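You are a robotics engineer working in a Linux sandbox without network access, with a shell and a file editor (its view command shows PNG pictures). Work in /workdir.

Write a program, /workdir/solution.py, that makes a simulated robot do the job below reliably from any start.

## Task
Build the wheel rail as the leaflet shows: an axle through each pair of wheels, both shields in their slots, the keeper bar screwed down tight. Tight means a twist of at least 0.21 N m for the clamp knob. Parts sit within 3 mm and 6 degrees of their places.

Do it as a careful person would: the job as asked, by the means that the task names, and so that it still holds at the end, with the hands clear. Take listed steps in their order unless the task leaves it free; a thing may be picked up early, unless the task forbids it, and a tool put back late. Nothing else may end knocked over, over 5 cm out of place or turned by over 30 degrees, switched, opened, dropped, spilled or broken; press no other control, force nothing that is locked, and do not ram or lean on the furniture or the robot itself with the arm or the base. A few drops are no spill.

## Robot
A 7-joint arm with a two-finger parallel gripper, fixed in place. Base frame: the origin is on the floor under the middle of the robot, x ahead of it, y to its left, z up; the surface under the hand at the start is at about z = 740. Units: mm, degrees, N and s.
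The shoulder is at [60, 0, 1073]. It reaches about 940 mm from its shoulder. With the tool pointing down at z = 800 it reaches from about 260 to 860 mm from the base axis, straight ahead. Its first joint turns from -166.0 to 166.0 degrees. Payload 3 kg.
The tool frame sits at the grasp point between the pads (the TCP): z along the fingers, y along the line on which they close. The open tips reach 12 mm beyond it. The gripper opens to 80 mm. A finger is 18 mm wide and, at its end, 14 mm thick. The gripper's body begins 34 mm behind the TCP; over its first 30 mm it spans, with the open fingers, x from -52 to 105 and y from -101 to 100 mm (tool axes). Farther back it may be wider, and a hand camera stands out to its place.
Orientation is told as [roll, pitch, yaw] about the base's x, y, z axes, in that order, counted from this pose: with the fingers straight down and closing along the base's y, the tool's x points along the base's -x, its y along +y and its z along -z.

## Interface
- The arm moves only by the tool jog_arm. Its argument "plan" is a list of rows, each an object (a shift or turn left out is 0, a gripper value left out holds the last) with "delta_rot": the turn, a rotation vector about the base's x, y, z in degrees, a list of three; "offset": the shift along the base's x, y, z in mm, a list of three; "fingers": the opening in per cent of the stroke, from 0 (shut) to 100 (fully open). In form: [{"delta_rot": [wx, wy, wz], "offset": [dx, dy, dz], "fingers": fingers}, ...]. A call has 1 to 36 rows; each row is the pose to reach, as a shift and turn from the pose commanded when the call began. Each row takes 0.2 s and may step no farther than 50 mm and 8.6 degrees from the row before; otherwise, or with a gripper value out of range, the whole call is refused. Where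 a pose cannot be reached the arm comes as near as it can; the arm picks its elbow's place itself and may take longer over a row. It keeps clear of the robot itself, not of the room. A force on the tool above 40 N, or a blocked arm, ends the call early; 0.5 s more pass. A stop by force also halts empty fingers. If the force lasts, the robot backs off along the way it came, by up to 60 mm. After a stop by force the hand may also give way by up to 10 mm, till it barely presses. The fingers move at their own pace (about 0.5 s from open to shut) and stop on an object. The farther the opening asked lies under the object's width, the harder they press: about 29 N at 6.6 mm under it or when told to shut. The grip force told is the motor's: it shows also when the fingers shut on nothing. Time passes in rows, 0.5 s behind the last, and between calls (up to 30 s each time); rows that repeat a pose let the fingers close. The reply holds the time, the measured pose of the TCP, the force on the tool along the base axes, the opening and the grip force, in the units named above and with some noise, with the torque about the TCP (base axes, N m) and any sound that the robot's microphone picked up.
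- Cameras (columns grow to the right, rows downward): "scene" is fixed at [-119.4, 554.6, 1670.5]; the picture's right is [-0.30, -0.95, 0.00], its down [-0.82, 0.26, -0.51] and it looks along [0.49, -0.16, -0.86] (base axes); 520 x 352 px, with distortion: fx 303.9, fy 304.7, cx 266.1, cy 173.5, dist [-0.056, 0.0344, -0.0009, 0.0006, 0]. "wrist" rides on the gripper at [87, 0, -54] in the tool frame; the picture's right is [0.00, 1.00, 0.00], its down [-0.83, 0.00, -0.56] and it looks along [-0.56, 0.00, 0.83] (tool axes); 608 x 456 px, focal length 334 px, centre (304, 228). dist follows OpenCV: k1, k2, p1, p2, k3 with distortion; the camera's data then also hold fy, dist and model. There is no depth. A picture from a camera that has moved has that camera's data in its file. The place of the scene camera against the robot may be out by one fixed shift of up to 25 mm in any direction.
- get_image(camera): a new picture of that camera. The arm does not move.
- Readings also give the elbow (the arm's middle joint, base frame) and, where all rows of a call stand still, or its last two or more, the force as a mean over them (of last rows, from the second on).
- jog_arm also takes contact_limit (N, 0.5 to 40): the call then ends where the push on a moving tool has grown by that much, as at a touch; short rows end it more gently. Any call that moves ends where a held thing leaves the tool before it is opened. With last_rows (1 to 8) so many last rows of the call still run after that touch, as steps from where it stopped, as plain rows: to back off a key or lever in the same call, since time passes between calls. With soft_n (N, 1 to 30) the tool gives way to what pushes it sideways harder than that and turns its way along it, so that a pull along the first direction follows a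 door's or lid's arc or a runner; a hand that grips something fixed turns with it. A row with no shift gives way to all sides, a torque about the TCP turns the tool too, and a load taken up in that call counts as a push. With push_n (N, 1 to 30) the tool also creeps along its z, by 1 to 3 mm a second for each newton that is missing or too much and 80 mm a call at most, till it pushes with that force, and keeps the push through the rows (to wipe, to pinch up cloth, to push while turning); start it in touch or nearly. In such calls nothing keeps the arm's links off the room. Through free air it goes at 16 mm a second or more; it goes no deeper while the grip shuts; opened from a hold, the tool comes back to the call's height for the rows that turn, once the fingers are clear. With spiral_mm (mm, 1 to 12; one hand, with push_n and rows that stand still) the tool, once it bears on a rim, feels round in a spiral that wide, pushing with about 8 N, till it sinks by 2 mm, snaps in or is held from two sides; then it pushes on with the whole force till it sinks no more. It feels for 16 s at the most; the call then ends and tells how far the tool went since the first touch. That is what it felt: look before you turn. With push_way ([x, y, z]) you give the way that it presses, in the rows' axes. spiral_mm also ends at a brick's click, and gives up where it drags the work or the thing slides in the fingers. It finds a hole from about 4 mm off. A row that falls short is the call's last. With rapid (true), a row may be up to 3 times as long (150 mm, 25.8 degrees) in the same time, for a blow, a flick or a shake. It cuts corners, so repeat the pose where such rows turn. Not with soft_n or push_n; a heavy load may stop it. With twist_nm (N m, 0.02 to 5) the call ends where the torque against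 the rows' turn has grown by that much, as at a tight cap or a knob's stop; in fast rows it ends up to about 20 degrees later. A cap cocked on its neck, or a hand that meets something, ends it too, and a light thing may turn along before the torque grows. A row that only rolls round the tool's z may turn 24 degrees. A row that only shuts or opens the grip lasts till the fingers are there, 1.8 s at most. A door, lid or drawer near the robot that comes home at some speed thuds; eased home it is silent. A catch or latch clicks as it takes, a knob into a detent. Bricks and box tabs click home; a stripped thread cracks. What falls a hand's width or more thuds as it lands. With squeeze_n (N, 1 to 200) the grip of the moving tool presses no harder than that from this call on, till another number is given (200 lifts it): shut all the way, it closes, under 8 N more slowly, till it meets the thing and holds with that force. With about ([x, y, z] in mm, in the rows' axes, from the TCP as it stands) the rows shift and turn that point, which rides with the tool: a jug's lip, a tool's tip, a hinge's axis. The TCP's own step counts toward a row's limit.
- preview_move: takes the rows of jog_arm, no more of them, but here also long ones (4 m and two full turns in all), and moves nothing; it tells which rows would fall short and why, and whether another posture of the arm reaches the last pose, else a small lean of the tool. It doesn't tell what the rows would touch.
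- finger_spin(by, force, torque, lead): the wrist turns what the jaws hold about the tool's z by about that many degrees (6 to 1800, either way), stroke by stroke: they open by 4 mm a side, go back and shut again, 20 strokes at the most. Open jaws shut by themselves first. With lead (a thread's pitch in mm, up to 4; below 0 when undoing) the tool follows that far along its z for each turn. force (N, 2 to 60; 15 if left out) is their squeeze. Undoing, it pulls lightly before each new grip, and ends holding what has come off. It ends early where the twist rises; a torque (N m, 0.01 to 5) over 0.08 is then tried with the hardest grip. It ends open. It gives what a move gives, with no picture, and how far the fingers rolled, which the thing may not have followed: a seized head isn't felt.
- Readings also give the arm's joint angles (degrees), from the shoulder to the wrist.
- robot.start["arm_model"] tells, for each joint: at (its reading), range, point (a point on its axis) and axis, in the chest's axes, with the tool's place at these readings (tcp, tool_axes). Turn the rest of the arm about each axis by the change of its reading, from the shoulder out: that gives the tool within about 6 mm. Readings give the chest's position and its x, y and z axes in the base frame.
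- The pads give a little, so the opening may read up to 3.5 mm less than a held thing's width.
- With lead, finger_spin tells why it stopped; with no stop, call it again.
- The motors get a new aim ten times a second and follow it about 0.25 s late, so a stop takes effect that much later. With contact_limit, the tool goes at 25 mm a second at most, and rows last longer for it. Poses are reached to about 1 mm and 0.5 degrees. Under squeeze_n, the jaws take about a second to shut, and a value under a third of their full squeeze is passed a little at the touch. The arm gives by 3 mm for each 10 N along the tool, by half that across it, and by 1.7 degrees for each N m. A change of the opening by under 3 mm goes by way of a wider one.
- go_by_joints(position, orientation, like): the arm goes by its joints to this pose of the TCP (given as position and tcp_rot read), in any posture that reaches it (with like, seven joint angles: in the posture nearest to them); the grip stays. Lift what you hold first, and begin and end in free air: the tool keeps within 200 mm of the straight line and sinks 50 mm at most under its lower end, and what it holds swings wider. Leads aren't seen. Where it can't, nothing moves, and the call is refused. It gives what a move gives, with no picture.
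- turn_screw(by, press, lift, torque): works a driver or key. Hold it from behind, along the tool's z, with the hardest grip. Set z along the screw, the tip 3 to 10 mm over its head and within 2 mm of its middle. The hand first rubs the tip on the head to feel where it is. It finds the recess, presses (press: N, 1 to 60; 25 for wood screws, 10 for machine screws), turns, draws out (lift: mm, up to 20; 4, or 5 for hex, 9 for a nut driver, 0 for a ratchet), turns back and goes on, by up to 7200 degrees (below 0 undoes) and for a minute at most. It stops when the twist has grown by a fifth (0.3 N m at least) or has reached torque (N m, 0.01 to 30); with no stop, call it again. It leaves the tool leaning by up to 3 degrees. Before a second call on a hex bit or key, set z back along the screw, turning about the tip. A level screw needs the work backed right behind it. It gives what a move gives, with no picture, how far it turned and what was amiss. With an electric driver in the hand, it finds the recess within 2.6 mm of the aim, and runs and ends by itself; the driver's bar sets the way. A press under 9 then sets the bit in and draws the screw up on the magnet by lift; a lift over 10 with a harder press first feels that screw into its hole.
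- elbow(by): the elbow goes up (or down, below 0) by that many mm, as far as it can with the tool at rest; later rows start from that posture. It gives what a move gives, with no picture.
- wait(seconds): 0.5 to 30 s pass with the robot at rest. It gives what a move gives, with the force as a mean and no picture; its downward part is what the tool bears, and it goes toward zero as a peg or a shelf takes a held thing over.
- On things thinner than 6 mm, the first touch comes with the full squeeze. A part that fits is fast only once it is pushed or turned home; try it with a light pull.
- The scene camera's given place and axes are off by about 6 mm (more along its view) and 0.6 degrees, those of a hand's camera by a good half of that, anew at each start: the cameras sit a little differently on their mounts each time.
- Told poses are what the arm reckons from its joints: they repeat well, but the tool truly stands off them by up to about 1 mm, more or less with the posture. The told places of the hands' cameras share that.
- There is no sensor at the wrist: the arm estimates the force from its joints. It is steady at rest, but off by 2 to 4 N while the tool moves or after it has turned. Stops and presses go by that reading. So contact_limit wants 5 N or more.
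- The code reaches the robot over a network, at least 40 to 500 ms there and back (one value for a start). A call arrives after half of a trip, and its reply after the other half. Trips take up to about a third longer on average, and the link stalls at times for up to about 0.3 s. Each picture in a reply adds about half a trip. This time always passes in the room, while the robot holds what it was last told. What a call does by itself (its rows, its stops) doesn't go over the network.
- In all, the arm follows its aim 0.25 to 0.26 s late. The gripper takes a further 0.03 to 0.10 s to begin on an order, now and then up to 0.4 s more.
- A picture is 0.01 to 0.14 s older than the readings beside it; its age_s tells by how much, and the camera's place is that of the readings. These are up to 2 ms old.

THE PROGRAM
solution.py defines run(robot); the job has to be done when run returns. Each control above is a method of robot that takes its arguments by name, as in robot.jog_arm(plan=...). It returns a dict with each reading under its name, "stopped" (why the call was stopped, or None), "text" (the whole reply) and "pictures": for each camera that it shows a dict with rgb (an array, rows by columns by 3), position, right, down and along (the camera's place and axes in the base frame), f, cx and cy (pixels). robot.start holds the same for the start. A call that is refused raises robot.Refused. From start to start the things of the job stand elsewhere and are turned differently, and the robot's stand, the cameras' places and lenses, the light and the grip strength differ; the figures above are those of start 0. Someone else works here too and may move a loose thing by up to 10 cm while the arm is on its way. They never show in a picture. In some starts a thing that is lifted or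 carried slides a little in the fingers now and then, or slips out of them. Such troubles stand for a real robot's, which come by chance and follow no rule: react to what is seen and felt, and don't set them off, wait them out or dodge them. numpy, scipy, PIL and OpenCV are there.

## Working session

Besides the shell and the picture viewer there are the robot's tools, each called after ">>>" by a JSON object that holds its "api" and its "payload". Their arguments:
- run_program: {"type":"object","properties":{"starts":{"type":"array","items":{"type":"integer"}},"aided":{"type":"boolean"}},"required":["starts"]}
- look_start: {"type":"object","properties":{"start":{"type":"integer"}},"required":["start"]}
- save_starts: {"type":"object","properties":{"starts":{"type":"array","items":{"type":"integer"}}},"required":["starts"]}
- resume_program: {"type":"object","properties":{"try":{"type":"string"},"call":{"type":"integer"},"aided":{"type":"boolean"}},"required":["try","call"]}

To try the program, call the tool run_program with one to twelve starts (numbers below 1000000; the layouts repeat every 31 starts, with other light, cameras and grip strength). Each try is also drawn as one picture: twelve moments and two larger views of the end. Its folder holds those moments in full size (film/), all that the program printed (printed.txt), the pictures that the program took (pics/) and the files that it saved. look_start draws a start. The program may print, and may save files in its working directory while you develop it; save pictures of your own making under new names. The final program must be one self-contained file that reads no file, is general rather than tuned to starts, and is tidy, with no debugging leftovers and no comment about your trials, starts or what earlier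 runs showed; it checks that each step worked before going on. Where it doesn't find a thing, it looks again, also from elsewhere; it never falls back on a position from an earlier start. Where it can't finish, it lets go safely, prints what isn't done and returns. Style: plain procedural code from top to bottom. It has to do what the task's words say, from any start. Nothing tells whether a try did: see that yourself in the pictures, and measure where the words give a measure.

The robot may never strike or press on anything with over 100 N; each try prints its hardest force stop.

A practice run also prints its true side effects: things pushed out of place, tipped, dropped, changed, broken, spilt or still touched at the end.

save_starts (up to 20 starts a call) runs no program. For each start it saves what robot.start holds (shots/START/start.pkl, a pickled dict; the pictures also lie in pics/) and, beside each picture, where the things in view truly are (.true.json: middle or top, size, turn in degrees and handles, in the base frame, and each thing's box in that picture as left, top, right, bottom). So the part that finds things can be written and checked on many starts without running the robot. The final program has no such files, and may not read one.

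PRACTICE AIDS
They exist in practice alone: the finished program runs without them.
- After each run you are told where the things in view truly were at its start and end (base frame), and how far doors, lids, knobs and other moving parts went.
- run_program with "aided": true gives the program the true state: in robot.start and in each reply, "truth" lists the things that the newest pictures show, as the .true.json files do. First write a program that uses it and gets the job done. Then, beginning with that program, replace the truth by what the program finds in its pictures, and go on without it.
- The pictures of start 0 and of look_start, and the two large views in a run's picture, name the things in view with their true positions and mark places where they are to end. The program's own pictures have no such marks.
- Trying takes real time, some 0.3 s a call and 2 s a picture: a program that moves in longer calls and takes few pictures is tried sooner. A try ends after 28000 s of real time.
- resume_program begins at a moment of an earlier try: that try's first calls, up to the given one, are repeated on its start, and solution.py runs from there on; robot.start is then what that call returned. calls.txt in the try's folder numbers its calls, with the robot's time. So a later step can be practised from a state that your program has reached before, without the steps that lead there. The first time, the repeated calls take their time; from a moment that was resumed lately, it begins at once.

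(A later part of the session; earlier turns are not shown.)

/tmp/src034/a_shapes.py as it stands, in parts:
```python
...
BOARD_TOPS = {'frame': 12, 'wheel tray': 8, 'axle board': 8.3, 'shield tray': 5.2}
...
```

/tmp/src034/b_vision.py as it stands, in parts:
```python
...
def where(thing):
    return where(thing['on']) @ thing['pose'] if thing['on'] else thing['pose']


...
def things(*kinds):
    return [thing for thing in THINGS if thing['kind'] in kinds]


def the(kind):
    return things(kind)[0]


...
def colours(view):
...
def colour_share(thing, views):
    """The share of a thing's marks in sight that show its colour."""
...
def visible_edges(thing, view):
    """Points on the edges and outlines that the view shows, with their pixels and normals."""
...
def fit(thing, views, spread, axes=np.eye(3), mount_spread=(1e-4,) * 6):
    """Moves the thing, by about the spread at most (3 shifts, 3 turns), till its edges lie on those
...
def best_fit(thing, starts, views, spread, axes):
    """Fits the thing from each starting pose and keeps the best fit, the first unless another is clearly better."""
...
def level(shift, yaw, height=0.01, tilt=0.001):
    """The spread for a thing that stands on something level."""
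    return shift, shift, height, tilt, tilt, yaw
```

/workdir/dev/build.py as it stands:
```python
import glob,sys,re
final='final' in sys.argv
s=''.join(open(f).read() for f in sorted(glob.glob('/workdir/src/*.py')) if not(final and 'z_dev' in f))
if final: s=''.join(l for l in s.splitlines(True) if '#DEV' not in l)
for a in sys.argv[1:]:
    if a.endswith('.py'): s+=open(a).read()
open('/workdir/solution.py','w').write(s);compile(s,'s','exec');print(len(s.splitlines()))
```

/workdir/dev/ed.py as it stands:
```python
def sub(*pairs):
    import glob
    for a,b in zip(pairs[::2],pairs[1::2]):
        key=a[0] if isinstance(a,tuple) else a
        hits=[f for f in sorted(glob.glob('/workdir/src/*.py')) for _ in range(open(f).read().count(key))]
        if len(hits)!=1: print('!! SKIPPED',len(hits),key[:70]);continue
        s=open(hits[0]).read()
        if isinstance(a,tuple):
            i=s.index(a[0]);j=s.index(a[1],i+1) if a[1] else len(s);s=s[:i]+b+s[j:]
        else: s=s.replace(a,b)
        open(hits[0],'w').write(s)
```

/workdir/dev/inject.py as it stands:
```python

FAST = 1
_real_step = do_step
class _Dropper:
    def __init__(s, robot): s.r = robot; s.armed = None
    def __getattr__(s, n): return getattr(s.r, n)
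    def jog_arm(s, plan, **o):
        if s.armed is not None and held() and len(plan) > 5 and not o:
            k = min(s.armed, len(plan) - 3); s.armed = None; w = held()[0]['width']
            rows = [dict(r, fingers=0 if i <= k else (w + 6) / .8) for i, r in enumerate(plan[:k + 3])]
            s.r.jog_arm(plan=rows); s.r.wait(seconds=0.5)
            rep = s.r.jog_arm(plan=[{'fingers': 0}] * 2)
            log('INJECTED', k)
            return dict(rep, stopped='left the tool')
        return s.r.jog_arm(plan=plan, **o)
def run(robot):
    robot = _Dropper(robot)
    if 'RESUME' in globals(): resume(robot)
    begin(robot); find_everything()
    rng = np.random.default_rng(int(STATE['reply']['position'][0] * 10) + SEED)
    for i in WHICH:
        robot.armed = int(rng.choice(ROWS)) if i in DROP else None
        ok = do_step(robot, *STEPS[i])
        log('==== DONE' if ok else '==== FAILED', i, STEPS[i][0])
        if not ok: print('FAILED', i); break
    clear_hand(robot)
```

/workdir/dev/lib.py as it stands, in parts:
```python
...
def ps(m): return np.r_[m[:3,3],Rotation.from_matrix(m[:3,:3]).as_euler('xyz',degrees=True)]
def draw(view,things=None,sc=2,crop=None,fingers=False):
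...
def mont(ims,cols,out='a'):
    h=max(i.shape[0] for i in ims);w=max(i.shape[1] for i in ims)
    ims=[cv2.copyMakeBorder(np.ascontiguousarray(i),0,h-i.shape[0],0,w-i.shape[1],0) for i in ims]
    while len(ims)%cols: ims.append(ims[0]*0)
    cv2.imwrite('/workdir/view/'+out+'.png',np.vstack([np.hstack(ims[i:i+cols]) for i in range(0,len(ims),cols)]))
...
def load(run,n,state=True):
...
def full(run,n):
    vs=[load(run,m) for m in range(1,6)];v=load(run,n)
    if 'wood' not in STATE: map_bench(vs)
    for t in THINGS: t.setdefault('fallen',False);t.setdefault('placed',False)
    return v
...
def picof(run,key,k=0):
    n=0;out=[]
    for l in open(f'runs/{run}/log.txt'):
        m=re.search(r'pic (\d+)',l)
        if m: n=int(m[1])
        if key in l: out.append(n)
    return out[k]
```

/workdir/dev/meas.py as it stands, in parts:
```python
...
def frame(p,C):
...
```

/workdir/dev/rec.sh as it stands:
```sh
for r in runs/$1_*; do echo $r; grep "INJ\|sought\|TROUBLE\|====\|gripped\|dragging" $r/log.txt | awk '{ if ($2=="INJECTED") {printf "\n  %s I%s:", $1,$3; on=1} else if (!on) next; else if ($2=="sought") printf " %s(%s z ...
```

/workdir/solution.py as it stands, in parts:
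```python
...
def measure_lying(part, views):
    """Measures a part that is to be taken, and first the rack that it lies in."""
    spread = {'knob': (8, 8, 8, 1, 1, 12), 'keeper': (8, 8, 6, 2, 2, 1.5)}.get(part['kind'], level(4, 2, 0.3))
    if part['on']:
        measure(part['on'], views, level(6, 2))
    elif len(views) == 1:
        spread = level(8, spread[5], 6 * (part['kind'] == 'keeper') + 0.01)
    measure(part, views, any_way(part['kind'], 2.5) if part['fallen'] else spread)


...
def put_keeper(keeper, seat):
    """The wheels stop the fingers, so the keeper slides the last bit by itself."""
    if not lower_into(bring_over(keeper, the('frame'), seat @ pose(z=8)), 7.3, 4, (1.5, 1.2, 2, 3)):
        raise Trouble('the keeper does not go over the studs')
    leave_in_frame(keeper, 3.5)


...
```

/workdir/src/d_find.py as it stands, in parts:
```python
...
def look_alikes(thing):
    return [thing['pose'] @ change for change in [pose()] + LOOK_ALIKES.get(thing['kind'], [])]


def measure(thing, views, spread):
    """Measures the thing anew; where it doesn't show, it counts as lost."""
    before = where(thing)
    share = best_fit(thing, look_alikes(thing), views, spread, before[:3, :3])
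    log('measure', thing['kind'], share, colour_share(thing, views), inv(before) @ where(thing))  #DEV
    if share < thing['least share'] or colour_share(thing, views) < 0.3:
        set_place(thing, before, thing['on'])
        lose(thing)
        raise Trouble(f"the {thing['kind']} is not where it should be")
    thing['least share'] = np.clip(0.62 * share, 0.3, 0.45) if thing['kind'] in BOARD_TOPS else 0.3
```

```bash
cd /workdir; for s in 102 120 121; do echo == $s; grep -B7 -A3 "TROUBLE" runs/035_start$s/log.txt | cut -c1-200; done; for r in runs/035*; do echo $r $(grep "first stroke\|released" $r/log.txt | cut -d' ' -f2- | tr '\n' ' ') $(grep -B3 "released" $r/log.txt | grep turned | cut -d' ' -f3- | tr '\n' '|'); done
```

```text
== 102
409 gripped keeper 15.80 [0.13 0.33 -0.82] [508.0 -4.37 781.0 90.9 0.03 0.11] True
410     . 4  [566.3 -38.3 801.0] [-0.22 0.38 -0.08] [0.05 0.13 0.05] [0.7, -0.1, -1.2] -0.20 15.80 44.10 [12, 23, -14, 134, 15, 23, -101] 
413     . 8  [692.4 -16.4 881.2] [0.39 -0.34 -0.80] [0.23 -0.00 -0.35] [-0.1, -0.7, -3.6] -0.13 15.80 44.40 [14, 29, -16, 108, 12, 43, -96] 
413   pic 56
413     . fits [0.87 0.72 0.70 0.65 0.57]
413 held keeper 0.87 [-0.00 0.04 -0.14] [0.00 1.11 0.02]
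413 measure frame 0.42 0.77 [-0.01 -0.56 0.00 0.00 -0.00 0.04]
413 TROUBLE the frame is not where it should be [692.4 -16.4 881.2 -180.0 0.20 -92.7] 15.80
413   pic 57
417     . 16  [505.3 -65.6 1100.5] [0.12 0.10 0.50] [0.08 -0.11 -0.14] [2.3, -0.4, -1.4] -0.40 15.80 43.50 [21, -6, -28, 118, -2, 87, 2] 
417   pic 58
== 120
229 measure wheel 0.72 1.00 [1.18 0.28 -0.32 0.00 -0.00 0.02]
229 ==== DONE 8 wheel
234     . 15  [546.5 238.6 882.3] [0.20 -0.02 0.30] [0.14 0.00 0.14] [-2.7, 3.4, -0.5] 0.05 79.40 0.00 [36, 15, -9, 129, 4, 35, -22] 
234   pic 34
234 measure axle board 0.75 1.00 [0.24 -0.19 0.00 -0.00 -0.00 -0.10]
234     . fits [0.53 0.41 0.43 0.46 0.42]
234 measure axle 0.53 0.25 [0.63 -0.92 -0.00 -0.00 0.00 -0.65]
234 TROUBLE the axle is not where it should be [546.5 238.6 882.3 179.9 0.10 -134.7] 79.40
234   pic 35
238     . 7  [593.8 185.7 924.5] [-0.35 0.14 0.11] [0.17 0.01 0.02] [-1.8, 2.2, 1.7] 0.16 79.40 0.00 [26, 24, -12, 106, 21, 71, -26] 
238   pic 36
--
283     . 2  [320.4 495.6 786.8] [0.05 0.07 0.32] [-0.08 0.05 -0.14] [-0.4, -0.7, 1.4] -0.02 0.00 20.20 [64, 30, -2, 123, 2, 25, 17] 
283 ==== DONE 9 axle
287     . 15  [577.8 206.6 881.7] [0.28 -0.74 -0.30] [-0.07 -0.07 -0.09] [0.4, -0.2, 0.0] 0.09 80.20 0.00 [35, 18, -13, 125, 6, 36, -27] 
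287   pic 42
287 measure axle board 0.75 1.00 [0.50 -0.11 -0.00 -0.00 0.00 -0.01]
287     . fits [0.42 0.46 0.41 0.53 0.33]
287 measure axle 0.53 0.12 [7.20 -0.88 0.00 0.00 0.00 -0.84]
287 TROUBLE the axle is not where it should be [577.8 206.6 881.7 -179.9 0.00 -135.0] 80.20
287   pic 43
291     . 8  [621.5 150.7 924.5] [0.10 0.07 0.11] [-0.09 -0.13 0.02] [-1.1, -0.7, 1.0] 0.05 80.20 0.10 [22, 26, -13, 102, 22, 72, -26] 
291   pic 44
--
510     . 7  [183.5 265.6 949.6] [0.37 -0.62 -0.40] [0.04 -0.05 -0.14] [2.3, 0.5, -2.0] -0.20 16.00 25.80 [101, -41, -42, 167, -32, 54, -46] 
514 straightened [101.2, -41.9, -42.5, 167.9, -32.6, 54.9, -46.9] [39.8, -37.1, 29.7, 168.8, 22.8, 51.1, -87.8]
516     . 11  [430.0 466.6 881.6] [-0.04 -0.70 -0.40] [-0.08 0.19 0.27] [0.7, 0.1, -2.8] -0.07 16.00 26.20 [25, 25, 26, 116, -16, 41, -70] 
516   pic 66
516     . fits [0.80 0.68 0.69 0.40 0.31]
516 held keeper 0.80 [-0.00 0.19 0.60] [0.00 -0.84 -0.01]
516 measure frame 0.40 0.42 [0.25 -0.36 0.00 0.00 0.00 -0.33]
516 TROUBLE the frame is not where it should be [430.0 466.6 881.6 179.8 0.10 -46.2] 16.00
516   pic 67
521     . 14  [360.1 334.9 1099.9] [-0.27 -0.18 -0.10] [0.20 0.07 0.01] [0.0, 3.1, -3.5] 0.04 16.00 25.70 [23, -6, 23, 118, 2, 87, -2] 
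521   pic 68
== 121
455     . fits [0.79 0.62 0.64]
455 measure knob 0.79 1.00 [-0.17 0.37 -2.77 0.11 -0.10 -0.10]
457     . 5  [541.9 292.3 783.8] [0.26 -0.02 0.01] [-0.11 0.14 -0.00] [-0.2, -1.0, 0.1] 0.06 39.20 0.10 [51, 33, -18, 122, 21, 28, -91] 
459     . 6 {'contact_limit': 9} [541.8 292.5 762.0] [0.15 0.24 0.21] [-0.14 0.24 -0.00] [0.8, -0.1, -1.8] -0.04 39.20 0.20 [50, 36, -16, 121, 22, 26, -91] 
460     . 2 {'squeeze_n': 200} [541.8 292.5 762.1] [0.15 0.24 0.31] [-0.11 0.14 -0.00] [0.8, 0.2, -1.3] -0.02 0.00 20.40 [50, 36, -16, 121, 22, 26, -91] 
460 gripped knob 0.00 [0.18 0.21 0.21] [563.4 31.2 761.8 76.4 -0.13 0.06] True
462     . 2  [541.8 292.5 762.1] [0.10 0.17 0.21] [-0.08 0.10 -0.00] [0.7, -0.4, -1.0] -0.04 38.90 0.00 [50, 36, -16, 121, 22, 26, -91] 
462 TROUBLE the fingers did not get the knob [541.8 292.5 762.1 179.8 -0.20 -72.4] 38.90
462   pic 60
466     . 17  [593.5 245.1 921.3] [-0.31 0.28 -0.25] [0.07 -0.17 0.13] [2.3, 1.8, 1.0] 0.02 79.70 0.00 [47, 31, -31, 100, 31, 76, -31] 
466   pic 61
runs/035_start100 first stroke 1 released -0.01 first stroke 1 released -0.04 38 20 28.10 0.48|38 20 28.10 0.55|
runs/035_start101 first stroke 1 released -0.14 first stroke 1 released 0.01 37 60 28.40 0.09|37 60 28.40 0.27|
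runs/035_start102 first stroke 1 released -0.22 first stroke 1 released -0.18 38 20 26.70 0.80|38 20 28.10 0.58|
runs/035_start104 first stroke 1 released -0.02 first stroke 1 released 0.05 38 20 28.10 0.42|38 20 28.10 0.57|
runs/035_start108 first stroke 1 released 0.04 first stroke 1 released -0.06 38 20 28.10 0.34|38 20 28.20 0.44|
runs/035_start112 first stroke 1 released -0.13 first stroke 1 released 0.07 37 60 28.10 0.22|37 60 28.10 0.19|
runs/035_start113 first stroke 1 released 0.09 first stroke 1 released 0.20 37 60 28.30 0.23|37 60 28.30 0.50|
runs/035_start120 first stroke 1 released 0.02 first stroke 1 released -0.12 37 60 27.40 0.48|37 60 27.40 0.22|
runs/035_start121 first stroke 1 released -0.05 first stroke 1 released 0.13 37 60 27.00 0.51|37 60 27.00 0.51|
runs/035_start94 first stroke 1 released -0.04 first stroke 1 released -0.06 38 20 27.70 0.37|38 20 27.70 0.45|
runs/035_start96 first stroke 1 released -0.09 first stroke 1 released 0.05 37 60 27.40 0.25|37 60 27.70 0.03|
runs/035_start99 first stroke 1 released 0.09 first stroke 1 released -0.25 37 60 28.40 0.29|37 60 28.40 0.08|
```

```bash
cd /workdir; cat dev/lib.py; grep -h "measure frame" runs/035*/log.txt runs/027*/log.txt runs/026*/log.txt | awk '{print int($4*20)/20}' | sort -n | uniq -c | tr '\n' ' '; echo;  grep -h "measure axle [0-9]" runs/035*/log.txt runs/027*/log.txt runs/026*/log.txt | awk '{print int($5*10)/10}' | sort -n | uniq -c| tr '\n' ' '; echo; for r in runs/035* runs/027*; do grep -A1 "held keeper" $r/log.txt | grep "measure frame" | cut -d' ' -f4,5 | tr '\n' '|'; done; sed -n '/^413 TROUBLE/,/DONE 15/p' runs/035_start102/log.txt | grep -v "    \. \|pic" | cut -c1-120
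```

```text
import pickle,time,glob,sys
t0=time.time()
for f in sorted(glob.glob('/workdir/src/[a-y]_*.py')): exec(compile(open(f).read(),f,'exec'))
np.set_printoptions(precision=2,suppress=True,linewidth=170)
def old(path,corr=True):
    d=pickle.load(open(path,'rb'));p=d['pic']
    N=np.eye(4);a=np.radians(34.2);N[:3,:3]=np.array([[0,1,0],[-np.cos(a),0,-np.sin(a)],[-np.sin(a),0,np.cos(a)]]).T;N[:3,3]=86.6,0,-53.6
    T=np.eye(4);T[:3,:3]=Rotation.from_matrix(np.array([p['right'],p['down'],p['along']]).T).as_matrix()@N[:3,:3].T;T[:3,3]=d['p']
    STATE.setdefault('mount',N@moved(np.eye(4),[-1.66,2.92,-.46],[.34,.1,-.09]) if corr else N);STATE.setdefault('finger margin',1 if corr else 5)
    v=make_view(p,T,d['opening']);v['truth']=d['truth'];return v
def ps(m): return np.r_[m[:3,3],Rotation.from_matrix(m[:3,:3]).as_euler('xyz',degrees=True)]
def draw(view,things=None,sc=2,crop=None,fingers=False):
    im=cv2.resize((255*(view['rgb'][:,:,::-1]/255)**.75).astype('B'),None,fx=sc,fy=sc,interpolation=cv2.INTER_CUBIC)
    px=[visible_edges(t,view)[1] for t in (THINGS if things is None else things)]
    if fingers:
        for s,p in view['fingers']:
            P=apply(p,s['edges'][:,0]);px.append(project(view,P[~hidden(P,camera(view)[:3,3],view['fingers'])])[0])
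    for x,y in np.vstack(px+[np.zeros((0,2))]): cv2.circle(im,(int((x+.5)*sc),int((y+.5)*sc)),int(sc>=2),(255,0,255),-1)
    im=im[::-1,::-1]
    if crop: im=im[int(crop[1]*sc):int(crop[3]*sc),int(crop[0]*sc):int(crop[2]*sc)]
    return im
def mont(ims,cols,out='a'):
    h=max(i.shape[0] for i in ims);w=max(i.shape[1] for i in ims)
    ims=[cv2.copyMakeBorder(np.ascontiguousarray(i),0,h-i.shape[0],0,w-i.shape[1],0) for i in ims]
    while len(ims)%cols: ims.append(ims[0]*0)
    cv2.imwrite('/workdir/view/'+out+'.png',np.vstack([np.hstack(ims[i:i+cols]) for i in range(0,len(ims),cols)]))
def tune(kind,build,par,pairs,steps=(1,.4,.15),spread=None,axes=None):
    """pairs: (thing, views). coordinate search on sizes"""
    def score(p,w):
        SHAPES[kind]=make_shape(build(**p),step=1.2);s=[]
        for t,vs in pairs:
            for u,_ in pairs: u['lost']=u.get('solo') and u is not t
            for v in vs:
                P,q,n=visible_edges(t,v)
                if len(P): g=edge_profiles(v,q,n,3);k=np.exp(-.5*(np.arange(-6,7)/2/w)**2);s.append(np.sqrt(g+3)@k/k.sum())
        return np.concatenate(s).mean()
    for st,w in zip(steps,(1.2,.6,.3)):
        for rep in range(2):
            score(par,w)
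            if spread:
                for t,vs in pairs:
                    for u,_ in pairs: u['lost']=u.get('solo') and u is not t
                    t['share']=fit(t,vs,spread)
            b=score(par,w)
            for k in par:
                for d in (st,-st):
                    n=0
                    while n<5 and (s:=score({**par,k:par[k]+d},w))>b: b=s;par[k]+=d;n+=1
                    if n: break
    score(par,w);print(kind,{k:round(v,2) for k,v in par.items()})
    for t,_ in pairs: print('  ',ps(t['pose']),round(t.get('share',0),2))
import json,os
def load(run,n,state=True):
    run=glob.glob(f'/workdir/runs/{run}')[0]
    d=pickle.load(open(f'{run}/v{n:03d}.pkl','rb'))
    fs=sorted(glob.glob(run+'/pics/*_wrist.png'));fs=fs[1:]
    v=make_view({'rgb':cv2.imread(fs[n-1])[:,:,::-1],'f':333.8,'cx':304,'cy':228},d['tool'],d['opening'])
    if state:
        STATE.clear();STATE.update(d['state']);THINGS[:]=d['things'];TOOL['pose']=d['TOOL']['pose']
        if isinstance(STATE.get('bare spots'),list): STATE['bare spots']=np.array([[*p[:2,3],r] for r,p in STATE['bare spots']])
        for t in THINGS:
            if t['on'] and t['on']['id']==-1: t['on']=TOOL
    return v
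def log(*a): print(*[ps(x) if getattr(x,'shape',0)==(4,4) else round(x,2) if isinstance(x,float) else x for x in a])
def full(run,n):
    vs=[load(run,m) for m in range(1,6)];v=load(run,n)
    if 'wood' not in STATE: map_bench(vs)
    for t in THINGS: t.setdefault('fallen',False);t.setdefault('placed',False)
    return v
import re
def picof(run,key,k=0):
    n=0;out=[]
    for l in open(f'runs/{run}/log.txt'):
        m=re.search(r'pic (\d+)',l)
        if m: n=int(m[1])
        if key in l: out.append(n)
    return out[k]
      2 0.4       1 0.45       8 0.5      24 0.55      39 0.6      47 0.65      72 0.7     165 0.75     327 0.8     282 0.85      63 0.9      11 0.95 
      1 0.1       1 0.2      18 0.3      10 0.5       8 0.6      20 0.7      39 0.8       1 0.9      41 1 
0.93 1.00|0.92 0.92|0.42 0.77|0.56 0.85|0.62 1.00|0.91 0.60|0.84 0.46|0.76 0.92|0.40 0.42|0.54 0.50|0.63 0.54|0.94 1.00|0.61 0.83|0.57 1.00|0.85 1.00|0.88 0.36|0.99 1.00|0.94 1.00|0.89 0.92|0.93 1.00|0.76 0.80|0.66 1.00|0.82 0.46|413 TROUBLE the frame is not where it should be [692.4 -16.4 881.2 -180.0 0.20 -92.7] 15.80
423 straightened [-7.6, 35.4, -43.0, 71.4, 8.8, 100.0, -8.0] [-20.0, 30.8, -23.7, 71.5, -0.8, 99.6, -2.1]
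430 locate frame 0.66 1.00 [692.1 -16.3 739.6 0.01 -0.03 -92.5]
430 locate frame 0.67 1.00 [692.1 -16.3 739.6 0.00 -0.00 -92.5]
430 locate frame 0.38 0.80 [691.4 -35.3 739.6 -0.00 -0.00 -92.5]
430 locate frame 0.37 0.64 [689.4 -80.1 739.6 0.00 0.00 -92.5]
430 locate wheel tray 0.76 1.00 [619.6 292.6 739.6 -0.00 0.00 -84.5]
430 locate wheel tray 0.75 1.00 [619.6 292.6 739.6 0.00 0.00 -84.5]
430 locate wheel tray 0.21 0.85 [672.2 -364.7 739.6 0.00 -0.00 -92.5]
430 locate wheel tray 0.13 0.69 [633.3 -354.7 739.6 0.00 -0.00 -94.8]
430 locate axle board 0.74 0.97 [722.2 -361.3 739.6 0.00 0.00 -92.6]
430 locate axle board 0.74 0.97 [722.2 -361.3 739.6 -0.00 -0.00 -92.6]
430 locate axle board 0.36 0.88 [622.4 -356.7 739.6 -0.00 0.00 87.4]
430 locate axle board 0.41 0.94 [569.3 292.4 739.6 -0.00 -0.00 95.6]
430 locate shield tray 0.77 1.00 [501.2 -34.8 739.6 0.00 -0.00 -93.4]
430 locate shield tray 0.77 1.00 [501.2 -34.8 739.6 -0.00 -0.00 -93.4]
430 locate shield tray 0.52 1.00 [547.1 -37.5 739.6 0.00 -0.00 86.6]
430 locate shield tray 0.21 0.81 [544.7 -76.5 739.6 -0.00 0.00 86.6]
430 locate leaflet 0.68 0.96 [857.2 -67.7 739.6 -0.00 -0.00 -94.0]
430 locate leaflet 0.69 0.96 [857.1 -67.7 739.6 0.00 0.00 -94.0]
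430 locate leaflet 0.46 0.86 [854.7 -102.8 739.6 -0.00 -0.00 -94.0]
430 locate leaflet 0.51 0.92 [860.0 -27.9 739.6 0.00 0.00 -94.1]
430 locate knob 0.79 1.00 [802.0 -484.0 739.6 -0.00 -0.00 171.1]
430 locate knob 0.85 1.00 [643.3 -305.7 747.9 -0.00 -0.00 -157.8]
430 locate knob 0.77 1.00 [802.0 -483.8 739.6 -0.00 0.00 171.0]
430 locate knob 0.37 0.41 [816.0 -504.3 739.6 -0.00 -0.00 164.3]
430 locate knob 0.82 0.00 [643.1 -305.5 748.3 -0.00 -0.00 -156.4]
430 locate knob 0.77 1.00 [802.0 -483.8 739.6 -0.00 0.00 171.0]
430 locate knob 0.37 0.41 [816.0 -504.3 739.6 -0.00 -0.00 164.3]
439 held keeper 0.83 [0.00 -0.00 0.20] [-0.00 0.23 -0.01]
439 measure frame 0.56 0.85 [-0.67 -0.70 0.00 -0.00 -0.00 0.19]
440 entry [-0.02 -0.03 -10.4 0.10 0.14 0.04]
448 lowered 1.50 -0.24
454 measure frame 0.72 1.00 [0.55 0.56 -0.00 0.00 -0.00 -0.12]
454 measure keeper 0.80 1.00 [-0.50 -0.20 0.74 0.01 0.04 0.03]
454 ==== DONE 15 keeper
```

```bash
cd /workdir; cat > /tmp/t.py <<'EOF'
exec(open('dev/lib.py').read())
ims=[]
for run,n in (('035_start102',56),('035_start120',66),('035_start113',picof('035_start113','held keeper'))):
    v=full(run,n);print(len(visible_edges(the('frame'),v)[0]));ims.append(draw(v,[the('frame')],1))
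for run,n in (('035_start120',34),('035_start120',42)):
    v=full(run,n);ims.append(draw(v,things('axle'),1))
ims.append(np.dstack([colours(v)['shiny'][::-1,::-1].astype('B')*255]*3))
mont(ims,3)
EOF
python /tmp/t.py
```

```text
229
228
215
```

View /workdir/view/a.png

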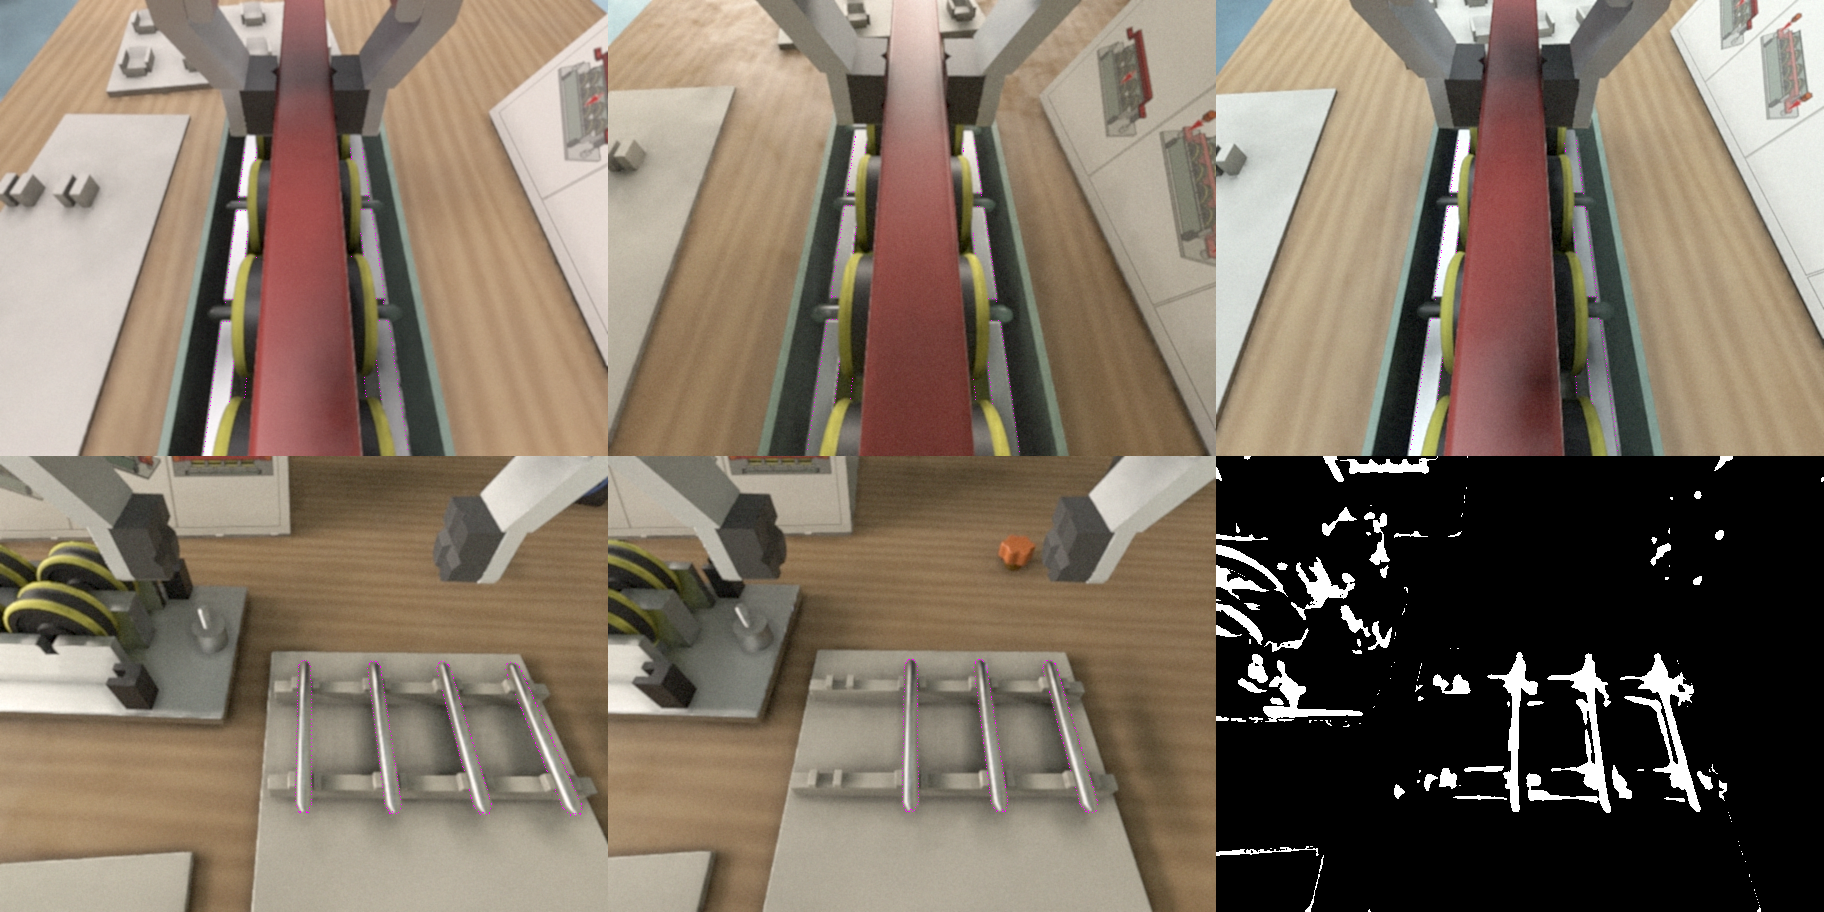

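```bash
cd /workdir; cat > dev/t_axle.py <<'EOF'
exec(open('dev/lib.py').read())
def log(*a): pass
rows=[]
for run in sorted(glob.glob('runs/035*')+glob.glob('runs/027*')+glob.glob('runs/026*')):
    run=run[5:]
    for k in range(4):
        try: n=picof(run,'measure axle board',k)
        except IndexError: continue
        row=[]
        for spread in (level(4,2,.3),(4,.4,.3,.001,.001,.4),(4,.05,.05,.001,.001,.05)):
            v=load(run,n)
            ax=[t for t in things('axle') if t['on'] is the('axle board') and not t['lost']]
            if not ax: break
            a=min(ax,key=lambda t:norm((where(t)-v['tool'])[:2,3]))
            if norm((where(a)-v['tool'])[:2,3])>8: break
            fit(the('axle board'),[v],level(6,2),where(the('axle board'))[:3,:3])
            b=where(a);s=best_fit(a,look_alikes(a),[v],spread,b[:3,:3]);d=ps(inv(b)@where(a))
            row+=[s,colour_share(a,[v]),d[0],d[1]]
        else: rows.append(row)
R=np.array(rows);print(len(R))
for q in (0,2,10,50,90,98,100): print(q,np.percentile(R,q,axis=0))
EOF
python dev/t_axle.py; grep -h "axle at" runs/035*/log.txt | awk '{print $4}' | tr -d '[' | sort -n | tr '\n' ' '; echo;  grep -h "axle in" runs/035*/log.txt | awk '{print $4,$5}' | sort | uniq -c
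```

```text
124
0 [ 0.41  0.12 -0.69 -0.99  0.35  0.25 -0.68 -0.29  0.29  0.25 -0.51 -0.  ]
2 [ 0.47  0.31 -0.4  -0.91  0.37  0.31 -0.52 -0.19  0.34  0.38 -0.36 -0.  ]
10 [ 0.53  0.38 -0.21 -0.4   0.41  0.5  -0.23 -0.04  0.39  0.5  -0.25 -0.  ]
50 [ 0.64  0.88 -0.02  0.22  0.59  0.88 -0.02  0.1   0.56  0.88  0.07  0.  ]
90 [0.77 1.   0.93 0.45 0.75 1.   0.97 0.2  0.69 1.   1.05 0.  ]
98 [0.83 1.   7.15 0.55 0.84 1.   1.18 0.27 0.79 1.   7.26 0.  ]
100 [0.93 1.   7.37 0.57 0.93 1.   1.22 0.31 0.94 1.   8.34 0.01]
-1.40 -1.29 -1.26 -1.16 -1.05 -1.05 -1.04 -1.03 -0.98 -0.93 -0.90 -0.87 -0.78 -0.76 -0.70 -0.66 -0.61 -0.58 -0.57 -0.55 -0.53 -0.53 -0.52 -0.50 -0.39 -0.37 -0.32 -0.30 -0.29 -0.26 -0.22 -0.21 -0.15 -0.14 -0.13 -0.10 -0.07 -0.06 0.10 0.13 0.19 0.23 0.28 0.34 0.44 0.52 0.58 0.69 0.95 1.00 6.62 
     96 0 0
```

```bash
cd /workdir; cat > /tmp/e.py <<'EOF'
exec(open('dev/ed.py').read())
sub("""    if share < thing['least share'] or colour_share(thing, views) < 0.3:
""","""    grey = thing['kind'] in (*BOARD_TOPS, 'axle')
    if share < thing['least share'] or not grey and colour_share(thing, views) < 0.3:
""",
"""    spread = {'knob': (8, 8, 8, 1, 1, 12), 'keeper': (8, 8, 6, 2, 2, 1.5)}.get(part['kind'], level(4, 2, 0.3))
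""","""    spread = {'knob': (8, 8, 8, 1, 1, 12), 'keeper': (8, 8, 6, 2, 2, 1.5),
              'axle': (3, 0.5, 0.3, 0.001, 0.001, 0.5)}.get(part['kind'], level(4, 2, 0.3))
""",
'''    """The wheels stop the fingers, so the keeper slides the last bit by itself."""
''','''    """The keeper hides most of the frame. The wheels stop the fingers, so it slides the last bit by itself."""
    the('frame')['least share'] = 0.2
''')
EOF
python /tmp/e.py; echo "SEED=1;WHICH=range(17);DROP=(6,10,11,12,13,14,15);ROWS=(2,3,4,5,6)" > /tmp/cfg.py; python dev/build.py dev/inject.py /tmp/cfg.py
```

```text
1860
```

>>> {"api": "run_program", "payload": {"starts": [3,7,9,5,22,26]}}

```text
start 3: the program ran to its end; ended at 389 s after 216 calls; force stops 0; side effects: none; picture: runs/036_start3/film.png
truly, at the start (base frame, mm): wheel rail frame middle [380.0, 471.0, 764.0], turned 153.0 degrees; rail wheel middle [33.0, 762.0, 779.0], turned -75.0 degrees; rail wheel middle [55.0, 677.0, 779.0], turned -75.0 degrees; rail wheel middle [93.0, 778.0, 779.0], turned -75.0 degrees; rail wheel middle [115.0, 693.0, 779.0], turned -75.0 degrees; rail wheel middle [153.0, 794.0, 779.0], turned -75.0 degrees; rail wheel middle [175.0, 709.0, 779.0], turned -75.0 degrees; rail wheel middle [213.0, 809.0, 779.0], turned -75.0 degrees; rail wheel middle [235.0, 724.0, 779.0], turned -75.0 degrees; steel axle middle [547.0, 238.0, 766.0], turned -45.0 degrees; steel axle middle [578.0, 207.0, 766.0], turned -45.0 degrees; steel axle middle [609.0, 176.0, 766.0], turned -45.0 degrees; steel axle middle [640.0, 145.0, 766.0], turned -45.0 degrees; side shield middle [217.0, 254.0, 768.0], turned -46.0 degrees; side shield middle [247.0, 284.0, 768.0], turned -46.0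 degrees; keeper bar middle [279.0, 314.0, 764.0], turned -46.0 degrees
truly, at the end (base frame, mm): wheel rail frame middle [380.0, 471.0, 764.0], turned 153.0 degrees; rail wheel middle [418.0, 472.0, 783.0], turned -27.0 degrees; rail wheel middle [305.0, 532.0, 783.0], turned -27.0 degrees; rail wheel middle [287.0, 497.0, 783.0], turned -27.0 degrees; rail wheel middle [427.0, 957.0, 768.0], turned 77.0 degrees; rail wheel middle [362.0, 502.0, 783.0], turned -27.0 degrees; rail wheel middle [344.0, 467.0, 783.0], turned -27.0 degrees; steel axle middle [547.0, 238.0, 766.0], turned -45.0 degrees; steel axle middle [578.0, 207.0, 766.0], turned -45.0 degrees; steel axle middle [609.0, 176.0, 766.0], turned -45.0 degrees; steel axle middle [640.0, 145.0, 766.0], turned -45.0 degrees; side shield middle [217.0, 254.0, 768.0], turned -46.0 degrees; side shield middle [247.0, 284.0, 768.0], turned -46.0 degrees; keeper bar middle [279.0, 314.0, 764.0], turned -46.0 degrees; clamp knob middle [718.0, 108.0, 751.0], turned -5.0 degrees; clamp knob middle [600.0, 7.0, 751.0], turned 21.0 degrees
Trouble: the wheel has slipped out of the fingers.
Trouble: the wheel is nowhere to be seen.
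Trouble: the wheel is nowhere to be seen.
Trouble: the wheel is nowhere to be seen.
FAILED 7

start 7: the program ran to its end; ended at 1365 s after 626 calls; force stops 0; side effects: none; picture: runs/036_start7/film.png
truly, at the start (base frame, mm): wheel rail frame middle [396.0, 495.0, 764.0], turned -45.0 degrees; rail wheel middle [-13.0, 678.0, 779.0], turned -45.0 degrees; rail wheel middle [49.0, 617.0, 779.0], turned -45.0 degrees; rail wheel middle [31.0, 723.0, 779.0], turned -45.0 degrees; rail wheel middle [93.0, 661.0, 779.0], turned -45.0 degrees; rail wheel middle [74.0, 767.0, 779.0], turned -45.0 degrees; rail wheel middle [137.0, 705.0, 779.0], turned -45.0 degrees; rail wheel middle [118.0, 811.0, 779.0], turned -45.0 degrees; rail wheel middle [180.0, 749.0, 779.0], turned -45.0 degrees; steel axle middle [694.0, 325.0, 766.0], turned -71.0 degrees; steel axle middle [708.0, 283.0, 766.0], turned -71.0 degrees; steel axle middle [722.0, 242.0, 766.0], turned -71.0 degrees; steel axle middle [736.0, 200.0, 766.0], turned -71.0 degrees; side shield middle [217.0, 358.0, 768.0], turned -52.0 degrees; side shield middle [250.0, 384.0, 768.0], turned -52.0 degrees; keeper bar middle [284.0, 411.0, 764.0], turned -52.0 degrees
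truly, at the end (base frame, mm): wheel rail frame middle [396.0, 495.0, 764.0], turned -45.0 degrees; rail wheel middle [387.0, 532.0, 783.0], turned -45.0 degrees; rail wheel middle [342.0, 577.0, 783.0], turned -45.0 degrees; rail wheel middle [433.0, 486.0, 783.0], turned -45.0 degrees; rail wheel middle [315.0, 550.0, 783.0], turned -45.0 degrees; rail wheel middle [477.0, 440.0, 783.0], turned -45.0 degrees; rail wheel middle [360.0, 504.0, 783.0], turned -45.0 degrees; rail wheel middle [450.0, 414.0, 783.0], turned -45.0 degrees; rail wheel middle [405.0, 459.0, 783.0], turned -45.0 degrees; steel axle middle [464.0, 427.0, 784.0], turned -45.0 degrees; steel axle middle [419.0, 473.0, 784.0], turned -45.0 degrees; steel axle middle [328.0, 564.0, 784.0], turned -45.0 degrees; steel axle middle [373.0, 518.0, 784.0], turned -45.0 degrees; side shield middle [432.0, 531.0, 775.0], turned -45.0 degrees; side shield middle [361.0, 460.0, 775.0], turned -45.0 degrees; keeper bar middle [371.0, 481.0, 797.0], turned -46.0 degrees
Trouble: the wheel has slipped out of the fingers.
Trouble: the wheel has slipped out of the fingers.
Trouble: the wheel has slipped out of the fingers.
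Trouble: the axle has slipped out of the fingers.
Trouble: the axle has slipped out of the fingers.
Trouble: the shield has slipped out of the fingers.
Trouble: the shield is nowhere to be seen.
Trouble: the shield has slipped out of the fingers.
Trouble: the fingers did not get the shield.
Trouble: the fingers did not get the shield.
Trouble: the fingers did not get the shield.
Trouble: the keeper has slipped out of the fingers.
Trouble: the hand cannot get at the keeper.
Trouble: the hand cannot get at the keeper.
FAILED 14

start 9: the program ran to its end; ended at 670 s after 327 calls; force stops 0; side effects: none; picture: runs/036_start9/film.png
truly, at the start (base frame, mm): wheel rail frame middle [692.0, -15.0, 764.0], turned -92.0 degrees; rail wheel middle [522.0, 326.0, 779.0], turned -84.0 degrees; rail wheel middle [531.0, 239.0, 779.0], turned -84.0 degrees; rail wheel middle [584.0, 332.0, 779.0], turned -84.0 degrees; rail wheel middle [593.0, 245.0, 779.0], turned -84.0 degrees; rail wheel middle [646.0, 339.0, 779.0], turned -84.0 degrees; rail wheel middle [655.0, 251.0, 779.0], turned -84.0 degrees; rail wheel middle [708.0, 345.0, 779.0], turned -84.0 degrees; rail wheel middle [716.0, 257.0, 779.0], turned -84.0 degrees; steel axle middle [725.0, -294.0, 766.0], turned -93.0 degrees; steel axle middle [724.0, -338.0, 766.0], turned -93.0 degrees; steel axle middle [722.0, -382.0, 766.0], turned -93.0 degrees; steel axle middle [720.0, -426.0, 766.0], turned -93.0 degrees; side shield middle [480.0, -33.0, 768.0], turned -93.0 degrees; side shield middle [522.0, -35.0, 768.0], turned -93.0 degrees; keeper bar middle [566.0, -38.0, 764.0], turned -93.0 degrees
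truly, at the end (base frame, mm): wheel rail frame middle [692.0, -15.0, 764.0], turned -92.0 degrees; rail wheel middle [677.0, 83.0, 783.0], turned 88.0 degrees; rail wheel middle [715.0, 78.0, 783.0], turned -92.0 degrees; rail wheel middle [674.0, 19.0, 783.0], turned -92.0 degrees; rail wheel middle [713.0, 15.0, 783.0], turned -92.0 degrees; rail wheel middle [671.0, -48.0, 783.0], turned -92.0 degrees; rail wheel middle [710.0, -49.0, 783.0], turned -92.0 degrees; rail wheel middle [708.0, -113.0, 783.0], turned -92.0 degrees; rail wheel middle [864.0, 146.0, 767.0], turned 87.0 degrees; steel axle middle [725.0, -294.0, 766.0], turned -93.0 degrees; steel axle middle [724.0, -338.0, 766.0], turned -93.0 degrees; steel axle middle [722.0, -382.0, 766.0], turned -93.0 degrees; steel axle middle [720.0, -426.0, 766.0], turned -93.0 degrees; side shield middle [480.0, -33.0, 768.0], turned -93.0 degrees; side shield middle [522.0, -35.0, 768.0], turned -93.0 degrees; keeper bar middle [566.0, -38.0, 764.0], turned -93.0 degrees
Trouble: the wheel has slipped out of the fingers.
Trouble: the wheel has slipped out of the fingers.
Trouble: the wheel has slipped out of the fingers.
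Trouble: the wheel has slipped out of the fingers.
Trouble: the wheel is nowhere to be seen.
Trouble: the wheel is nowhere to be seen.
Trouble: the wheel is nowhere to be seen.
FAILED 7

start 5: the program ran to its end; ended at 1549 s after 700 calls; force stops 0; side effects: none; picture: runs/036_start5/film.png
truly, at the start (base frame, mm): wheel rail frame middle [551.0, 462.0, 764.0], turned -50.0 degrees; rail wheel middle [90.0, 555.0, 779.0], turned -42.0 degrees; rail wheel middle [155.0, 496.0, 779.0], turned -42.0 degrees; rail wheel middle [131.0, 601.0, 779.0], turned -42.0 degrees; rail wheel middle [197.0, 542.0, 779.0], turned -42.0 degrees; rail wheel middle [173.0, 647.0, 779.0], turned -42.0 degrees; rail wheel middle [238.0, 588.0, 779.0], turned -42.0 degrees; rail wheel middle [214.0, 693.0, 779.0], turned -42.0 degrees; rail wheel middle [280.0, 634.0, 779.0], turned -42.0 degrees; steel axle middle [649.0, 203.0, 766.0], turned -44.0 degrees; steel axle middle [681.0, 172.0, 766.0], turned -44.0 degrees; steel axle middle [713.0, 142.0, 766.0], turned -44.0 degrees; steel axle middle [745.0, 111.0, 766.0], turned -44.0 degrees; side shield middle [350.0, 286.0, 768.0], turned -46.0 degrees; side shield middle [380.0, 315.0, 768.0], turned -46.0 degrees; keeper bar middle [412.0, 346.0, 764.0], turned -46.0 degrees
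truly, at the end (base frame, mm): wheel rail frame middle [558.0, 458.0, 764.0], turned -49.0 degrees; rail wheel middle [480.0, 518.0, 783.0], turned -49.0 degrees; rail wheel middle [509.0, 544.0, 783.0], turned -49.0 degrees; rail wheel middle [523.0, 469.0, 783.0], turned -49.0 degrees; rail wheel middle [552.0, 495.0, 783.0], turned -49.0 degrees; rail wheel middle [565.0, 421.0, 783.0], turned -49.0 degrees; rail wheel middle [594.0, 447.0, 783.0], turned -49.0 degrees; rail wheel middle [607.0, 374.0, 783.0], turned -49.0 degrees; rail wheel middle [636.0, 400.0, 783.0], turned -49.0 degrees; side shield middle [520.0, 425.0, 775.0], turned -49.0 degrees; side shield middle [596.0, 491.0, 775.0], turned -49.0 degrees; keeper bar middle [557.0, 459.0, 787.0], turned -49.0 degrees; clamp knob middle [402.0, 332.0, 758.0], turned 134.0 degrees; clamp knob middle [440.0, 592.0, 790.0], turned 161.0 degrees; wheel board middle [184.0, 595.0, 750.0], turned -42.0 degrees
Trouble: the wheel has slipped out of the fingers.
Trouble: the axle has slipped out of the fingers.
Trouble: the axle has slipped out of the fingers.
Trouble: the shield has slipped out of the fingers.
Trouble: the shield has slipped out of the fingers.
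Trouble: the fingers did not get the shield.
Trouble: the keeper has slipped out of the fingers.
Trouble: the hand cannot get at the keeper.
Trouble: the knob is not where it should be.
Trouble: the knob has slipped out of the fingers.
Trouble: the hand cannot get at the knob.
Trouble: the knob does not go onto its stud.
Trouble: the fingers did not get the knob.
Trouble: the knob is nowhere to be seen.
Trouble: the knob is nowhere to be seen.
FAILED 16

start 22: the program ran to its end; ended at 1405 s after 603 calls; force stops 0; side effects: none; picture: runs/036_start22/film.png
truly, at the start (base frame, mm): wheel rail frame middle [485.0, 383.0, 764.0], turned -34.0 degrees; rail wheel middle [156.0, 596.0, 779.0], turned -27.0 degrees; rail wheel middle [235.0, 556.0, 779.0], turned -27.0 degrees; rail wheel middle [184.0, 652.0, 779.0], turned -27.0 degrees; rail wheel middle [263.0, 612.0, 779.0], turned -27.0 degrees; rail wheel middle [212.0, 707.0, 779.0], turned -27.0 degrees; rail wheel middle [291.0, 667.0, 779.0], turned -27.0 degrees; rail wheel middle [240.0, 762.0, 779.0], turned -27.0 degrees; rail wheel middle [319.0, 722.0, 779.0], turned -27.0 degrees; steel axle middle [666.0, 179.0, 766.0], turned -25.0 degrees; steel axle middle [706.0, 160.0, 766.0], turned -25.0 degrees; steel axle middle [745.0, 141.0, 766.0], turned -25.0 degrees; steel axle middle [785.0, 122.0, 766.0], turned -25.0 degrees; side shield middle [285.0, 219.0, 768.0], turned -46.0 degrees; side shield middle [316.0, 248.0, 768.0], turned -46.0 degrees; keeper bar middle [347.0, 279.0, 764.0], turned -46.0 degrees
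truly, at the end (base frame, mm): wheel rail frame middle [485.0, 383.0, 764.0], turned -34.0 degrees; rail wheel middle [395.0, 422.0, 783.0], turned -34.0 degrees; rail wheel middle [418.0, 454.0, 783.0], turned -34.0 degrees; rail wheel middle [447.0, 384.0, 783.0], turned -34.0 degrees; rail wheel middle [470.0, 418.0, 783.0], turned -34.0 degrees; rail wheel middle [500.0, 348.0, 783.0], turned -34.0 degrees; rail wheel middle [523.0, 380.0, 783.0], turned -34.0 degrees; rail wheel middle [554.0, 313.0, 783.0], turned -34.0 degrees; rail wheel middle [576.0, 345.0, 783.0], turned -34.0 degrees; steel axle middle [406.0, 438.0, 784.0], turned -34.0 degrees; steel axle middle [459.0, 401.0, 784.0], turned -34.0 degrees; steel axle middle [512.0, 365.0, 784.0], turned -34.0 degrees; steel axle middle [565.0, 329.0, 784.0], turned -34.0 degrees; side shield middle [456.0, 342.0, 775.0], turned -35.0 degrees; side shield middle [514.0, 423.0, 775.0], turned 146.0 degrees; keeper bar middle [484.0, 383.0, 787.0], turned -34.0 degrees
Trouble: the wheel has slipped out of the fingers.
Trouble: the axle has slipped out of the fingers.
Trouble: the axle has slipped out of the fingers.
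Trouble: the fingers did not get the axle.
Trouble: the axle board is not where it should be.
Trouble: the shield has slipped out of the fingers.
Trouble: the shield has slipped out of the fingers.
Trouble: the keeper has slipped out of the fingers.
Trouble: the knob has slipped out of the fingers.

start 26: the program ran to its end; ended at 1236 s after 582 calls; force stops 0; side effects: none; picture: runs/036_start26/film.png
truly, at the start (base frame, mm): wheel rail frame middle [459.0, 409.0, 764.0], turned -46.0 degrees; rail wheel middle [107.0, 712.0, 779.0], turned -79.0 degrees; rail wheel middle [124.0, 625.0, 779.0], turned -79.0 degrees; rail wheel middle [168.0, 724.0, 779.0], turned -79.0 degrees; rail wheel middle [185.0, 637.0, 779.0], turned -79.0 degrees; rail wheel middle [229.0, 736.0, 779.0], turned -79.0 degrees; rail wheel middle [246.0, 649.0, 779.0], turned -79.0 degrees; rail wheel middle [290.0, 748.0, 779.0], turned -79.0 degrees; rail wheel middle [307.0, 661.0, 779.0], turned -79.0 degrees; steel axle middle [653.0, 203.0, 766.0], turned -45.0 degrees; steel axle middle [684.0, 171.0, 766.0], turned -45.0 degrees; steel axle middle [715.0, 140.0, 766.0], turned -45.0 degrees; steel axle middle [746.0, 109.0, 766.0], turned -45.0 degrees; side shield middle [313.0, 265.0, 768.0], turned -48.0 degrees; side shield middle [344.0, 293.0, 768.0], turned -48.0 degrees; keeper bar middle [377.0, 322.0, 764.0], turned -48.0 degrees
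truly, at the end (base frame, mm): 
Trouble: the wheel has slipped out of the fingers.
Trouble: the axle has slipped out of the fingers.
Trouble: the axle has slipped out of the fingers.
Trouble: the shield has slipped out of the fingers.
Trouble: the shield has slipped out of the fingers.
Trouble: the keeper has slipped out of the fingers.
Trouble: the knob has slipped out of the fingers.
```

```bash
cd /workdir; sh dev/rec.sh 036 300
```

```text
runs/036_start22

  198 I2: wheel(T z768.8 r-89.2 p0.00) g55.10F wheel(T z768.5 r0.16 p0.00) g19.80T DONE
  437 I2: axle(F z766.6 r-0.00 p0.00) g6.80T DONE
  510 I4: axle(T z765.6 r-0.00 p20.2) g15.60F !fingers-did-not-get !axle-board-is-not axle(T z752.6 r-0.00 p0.01) DRAG axle(T z751.3 r0.00 p10.3) g6.80F g6.80T DONE
  788 I4: shield(T z741.9 r89.7 p0.05) DRAG shield(T z742.0 r-89.3 p-0.20) g45.20F shield(T z768.6 r88.6 p-0.05) g3.00T DONE
  994 I4: shield(T z742.0 r-89.9 p-0.02) DRAG shield(T z741.9 r90.0 p-0.05) g44.80F shield(T z768.7 r88.4 p-0.13) g3.00T DONE
  1204 I3: keeper(T z740.7 r-0.58 p-0.09) g16.00T DONE
  1312 I5: knob(T z738.6 r-0.58 p-0.89) g24.70T DONE

runs/036_start26

  192 I3: wheel(T z767.9 r-87.6 p0.00) g55.50F wheel(T z767.5 r0.05 p0.00) g19.80T DONE
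  479 I3: axle(T z750.5 r0.00 p0.37) DRAG axle(T z750.3 r0.00 p0.85) DRAG axle(T z750.3 r0.00 p1.50) DRAG axle(T z750.1 r-0.00 p0.89) DRAG axle(T z748.4 r-0.00 p-8.57) g7.00F g7.00T DONE
  755 I4: axle(T z754.6 r0.00 p-19.1) g7.00F g7.00T DONE
  849 I5: shield(T z805.2 r-8.32 p0.07) g3.50T DONE
  947 I2: shield(T z759.3 r-54.9 p0.09) g3.50T DONE
  1032 I5: keeper(T z788.9 r-42.8 p0.15) g22.80F g16.00T DONE
  1139 I5: knob(T z737.9 r1.27 p-1.22) g25.00T DONE

runs/036_start3

  163 I5: !wheel-is-nowhere-to g19.60T DONE

runs/036_start5

  183 I6: wheel(T z756.7 r72.7 p-0.00) g55.00F wheel(T z768.6 r-0.01 p0.00) g19.60T DONE
  396 I6: axle(T z743.6 r0.00 p-0.00) DRAG axle(T z744.7 r-0.00 p0.32) g6.60F g6.90T DONE
  542 I6: axle(T z752.5 r0.00 p-10.3) g6.60F g6.80T DONE
  639 I3: shield(T z741.5 r-89.9 p0.01) DRAG shield(T z741.7 r-89.5 p0.03) DRAG shield(T z741.7 r-89.4 p-0.03) g45.00F shield(T z768.1 r89.2 p0.15) g2.90T DONE
  870 I3: shield(T z767.5 r24.9 p0.07) g19.30F !fingers-did-not-get shield(T z760.3 r53.5 p-0.11) g3.10T DONE
  1011 I6: keeper(T z769.5 r17.6 p0.03) !hand-cannot-get-at keeper(T z770.3 r-17.8 p-0.09) g16.60T DONE
  1168 I6: knob(T z788.0 r13.1 p0.74) DRAG knob(T z789.6 r-5.80 p-3.92) !hand-cannot-get-at g24.80T DONE

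runs/036_start7

  219 I3: wheel(T z767.7 r0.06 p0.00) g19.70T DONE
  428 I5: axle(T z743.2 r0.00 p-0.00) g6.40F g6.60T DONE
  520 I6: axle(T z743.6 r0.00 p0.66) g6.30F g6.90T DONE
  636 I2: !shield-is-nowhere-to g3.20T DONE
  962 I4: shield(T z763.1 r-88.4 p0.14) g44.90F shield(T z768.8 r89.6 p0.06) g0.00T !fingers-did-not-get shield(T z768.3 r89.9 p-0.11) g0.00T !fingers-did-not-get shield(T z753.5 r-67.8 p1.41) g0.00T !fingers-did-not-get shield(T z746.2 r-85.9 p1.23) g44.90F shield(T z767.9 r89.6 p0.11) g3.00T DONE
  1312 I5: keeper(T z796.0 r90.3 p0.17) !hand-cannot-get-at keeper(T z795.7 r90.0 p0.35) !hand-cannot-get-at FAILED

runs/036_start9

  379 I6: !wheel-is-nowhere-to g19.60T DONE
```

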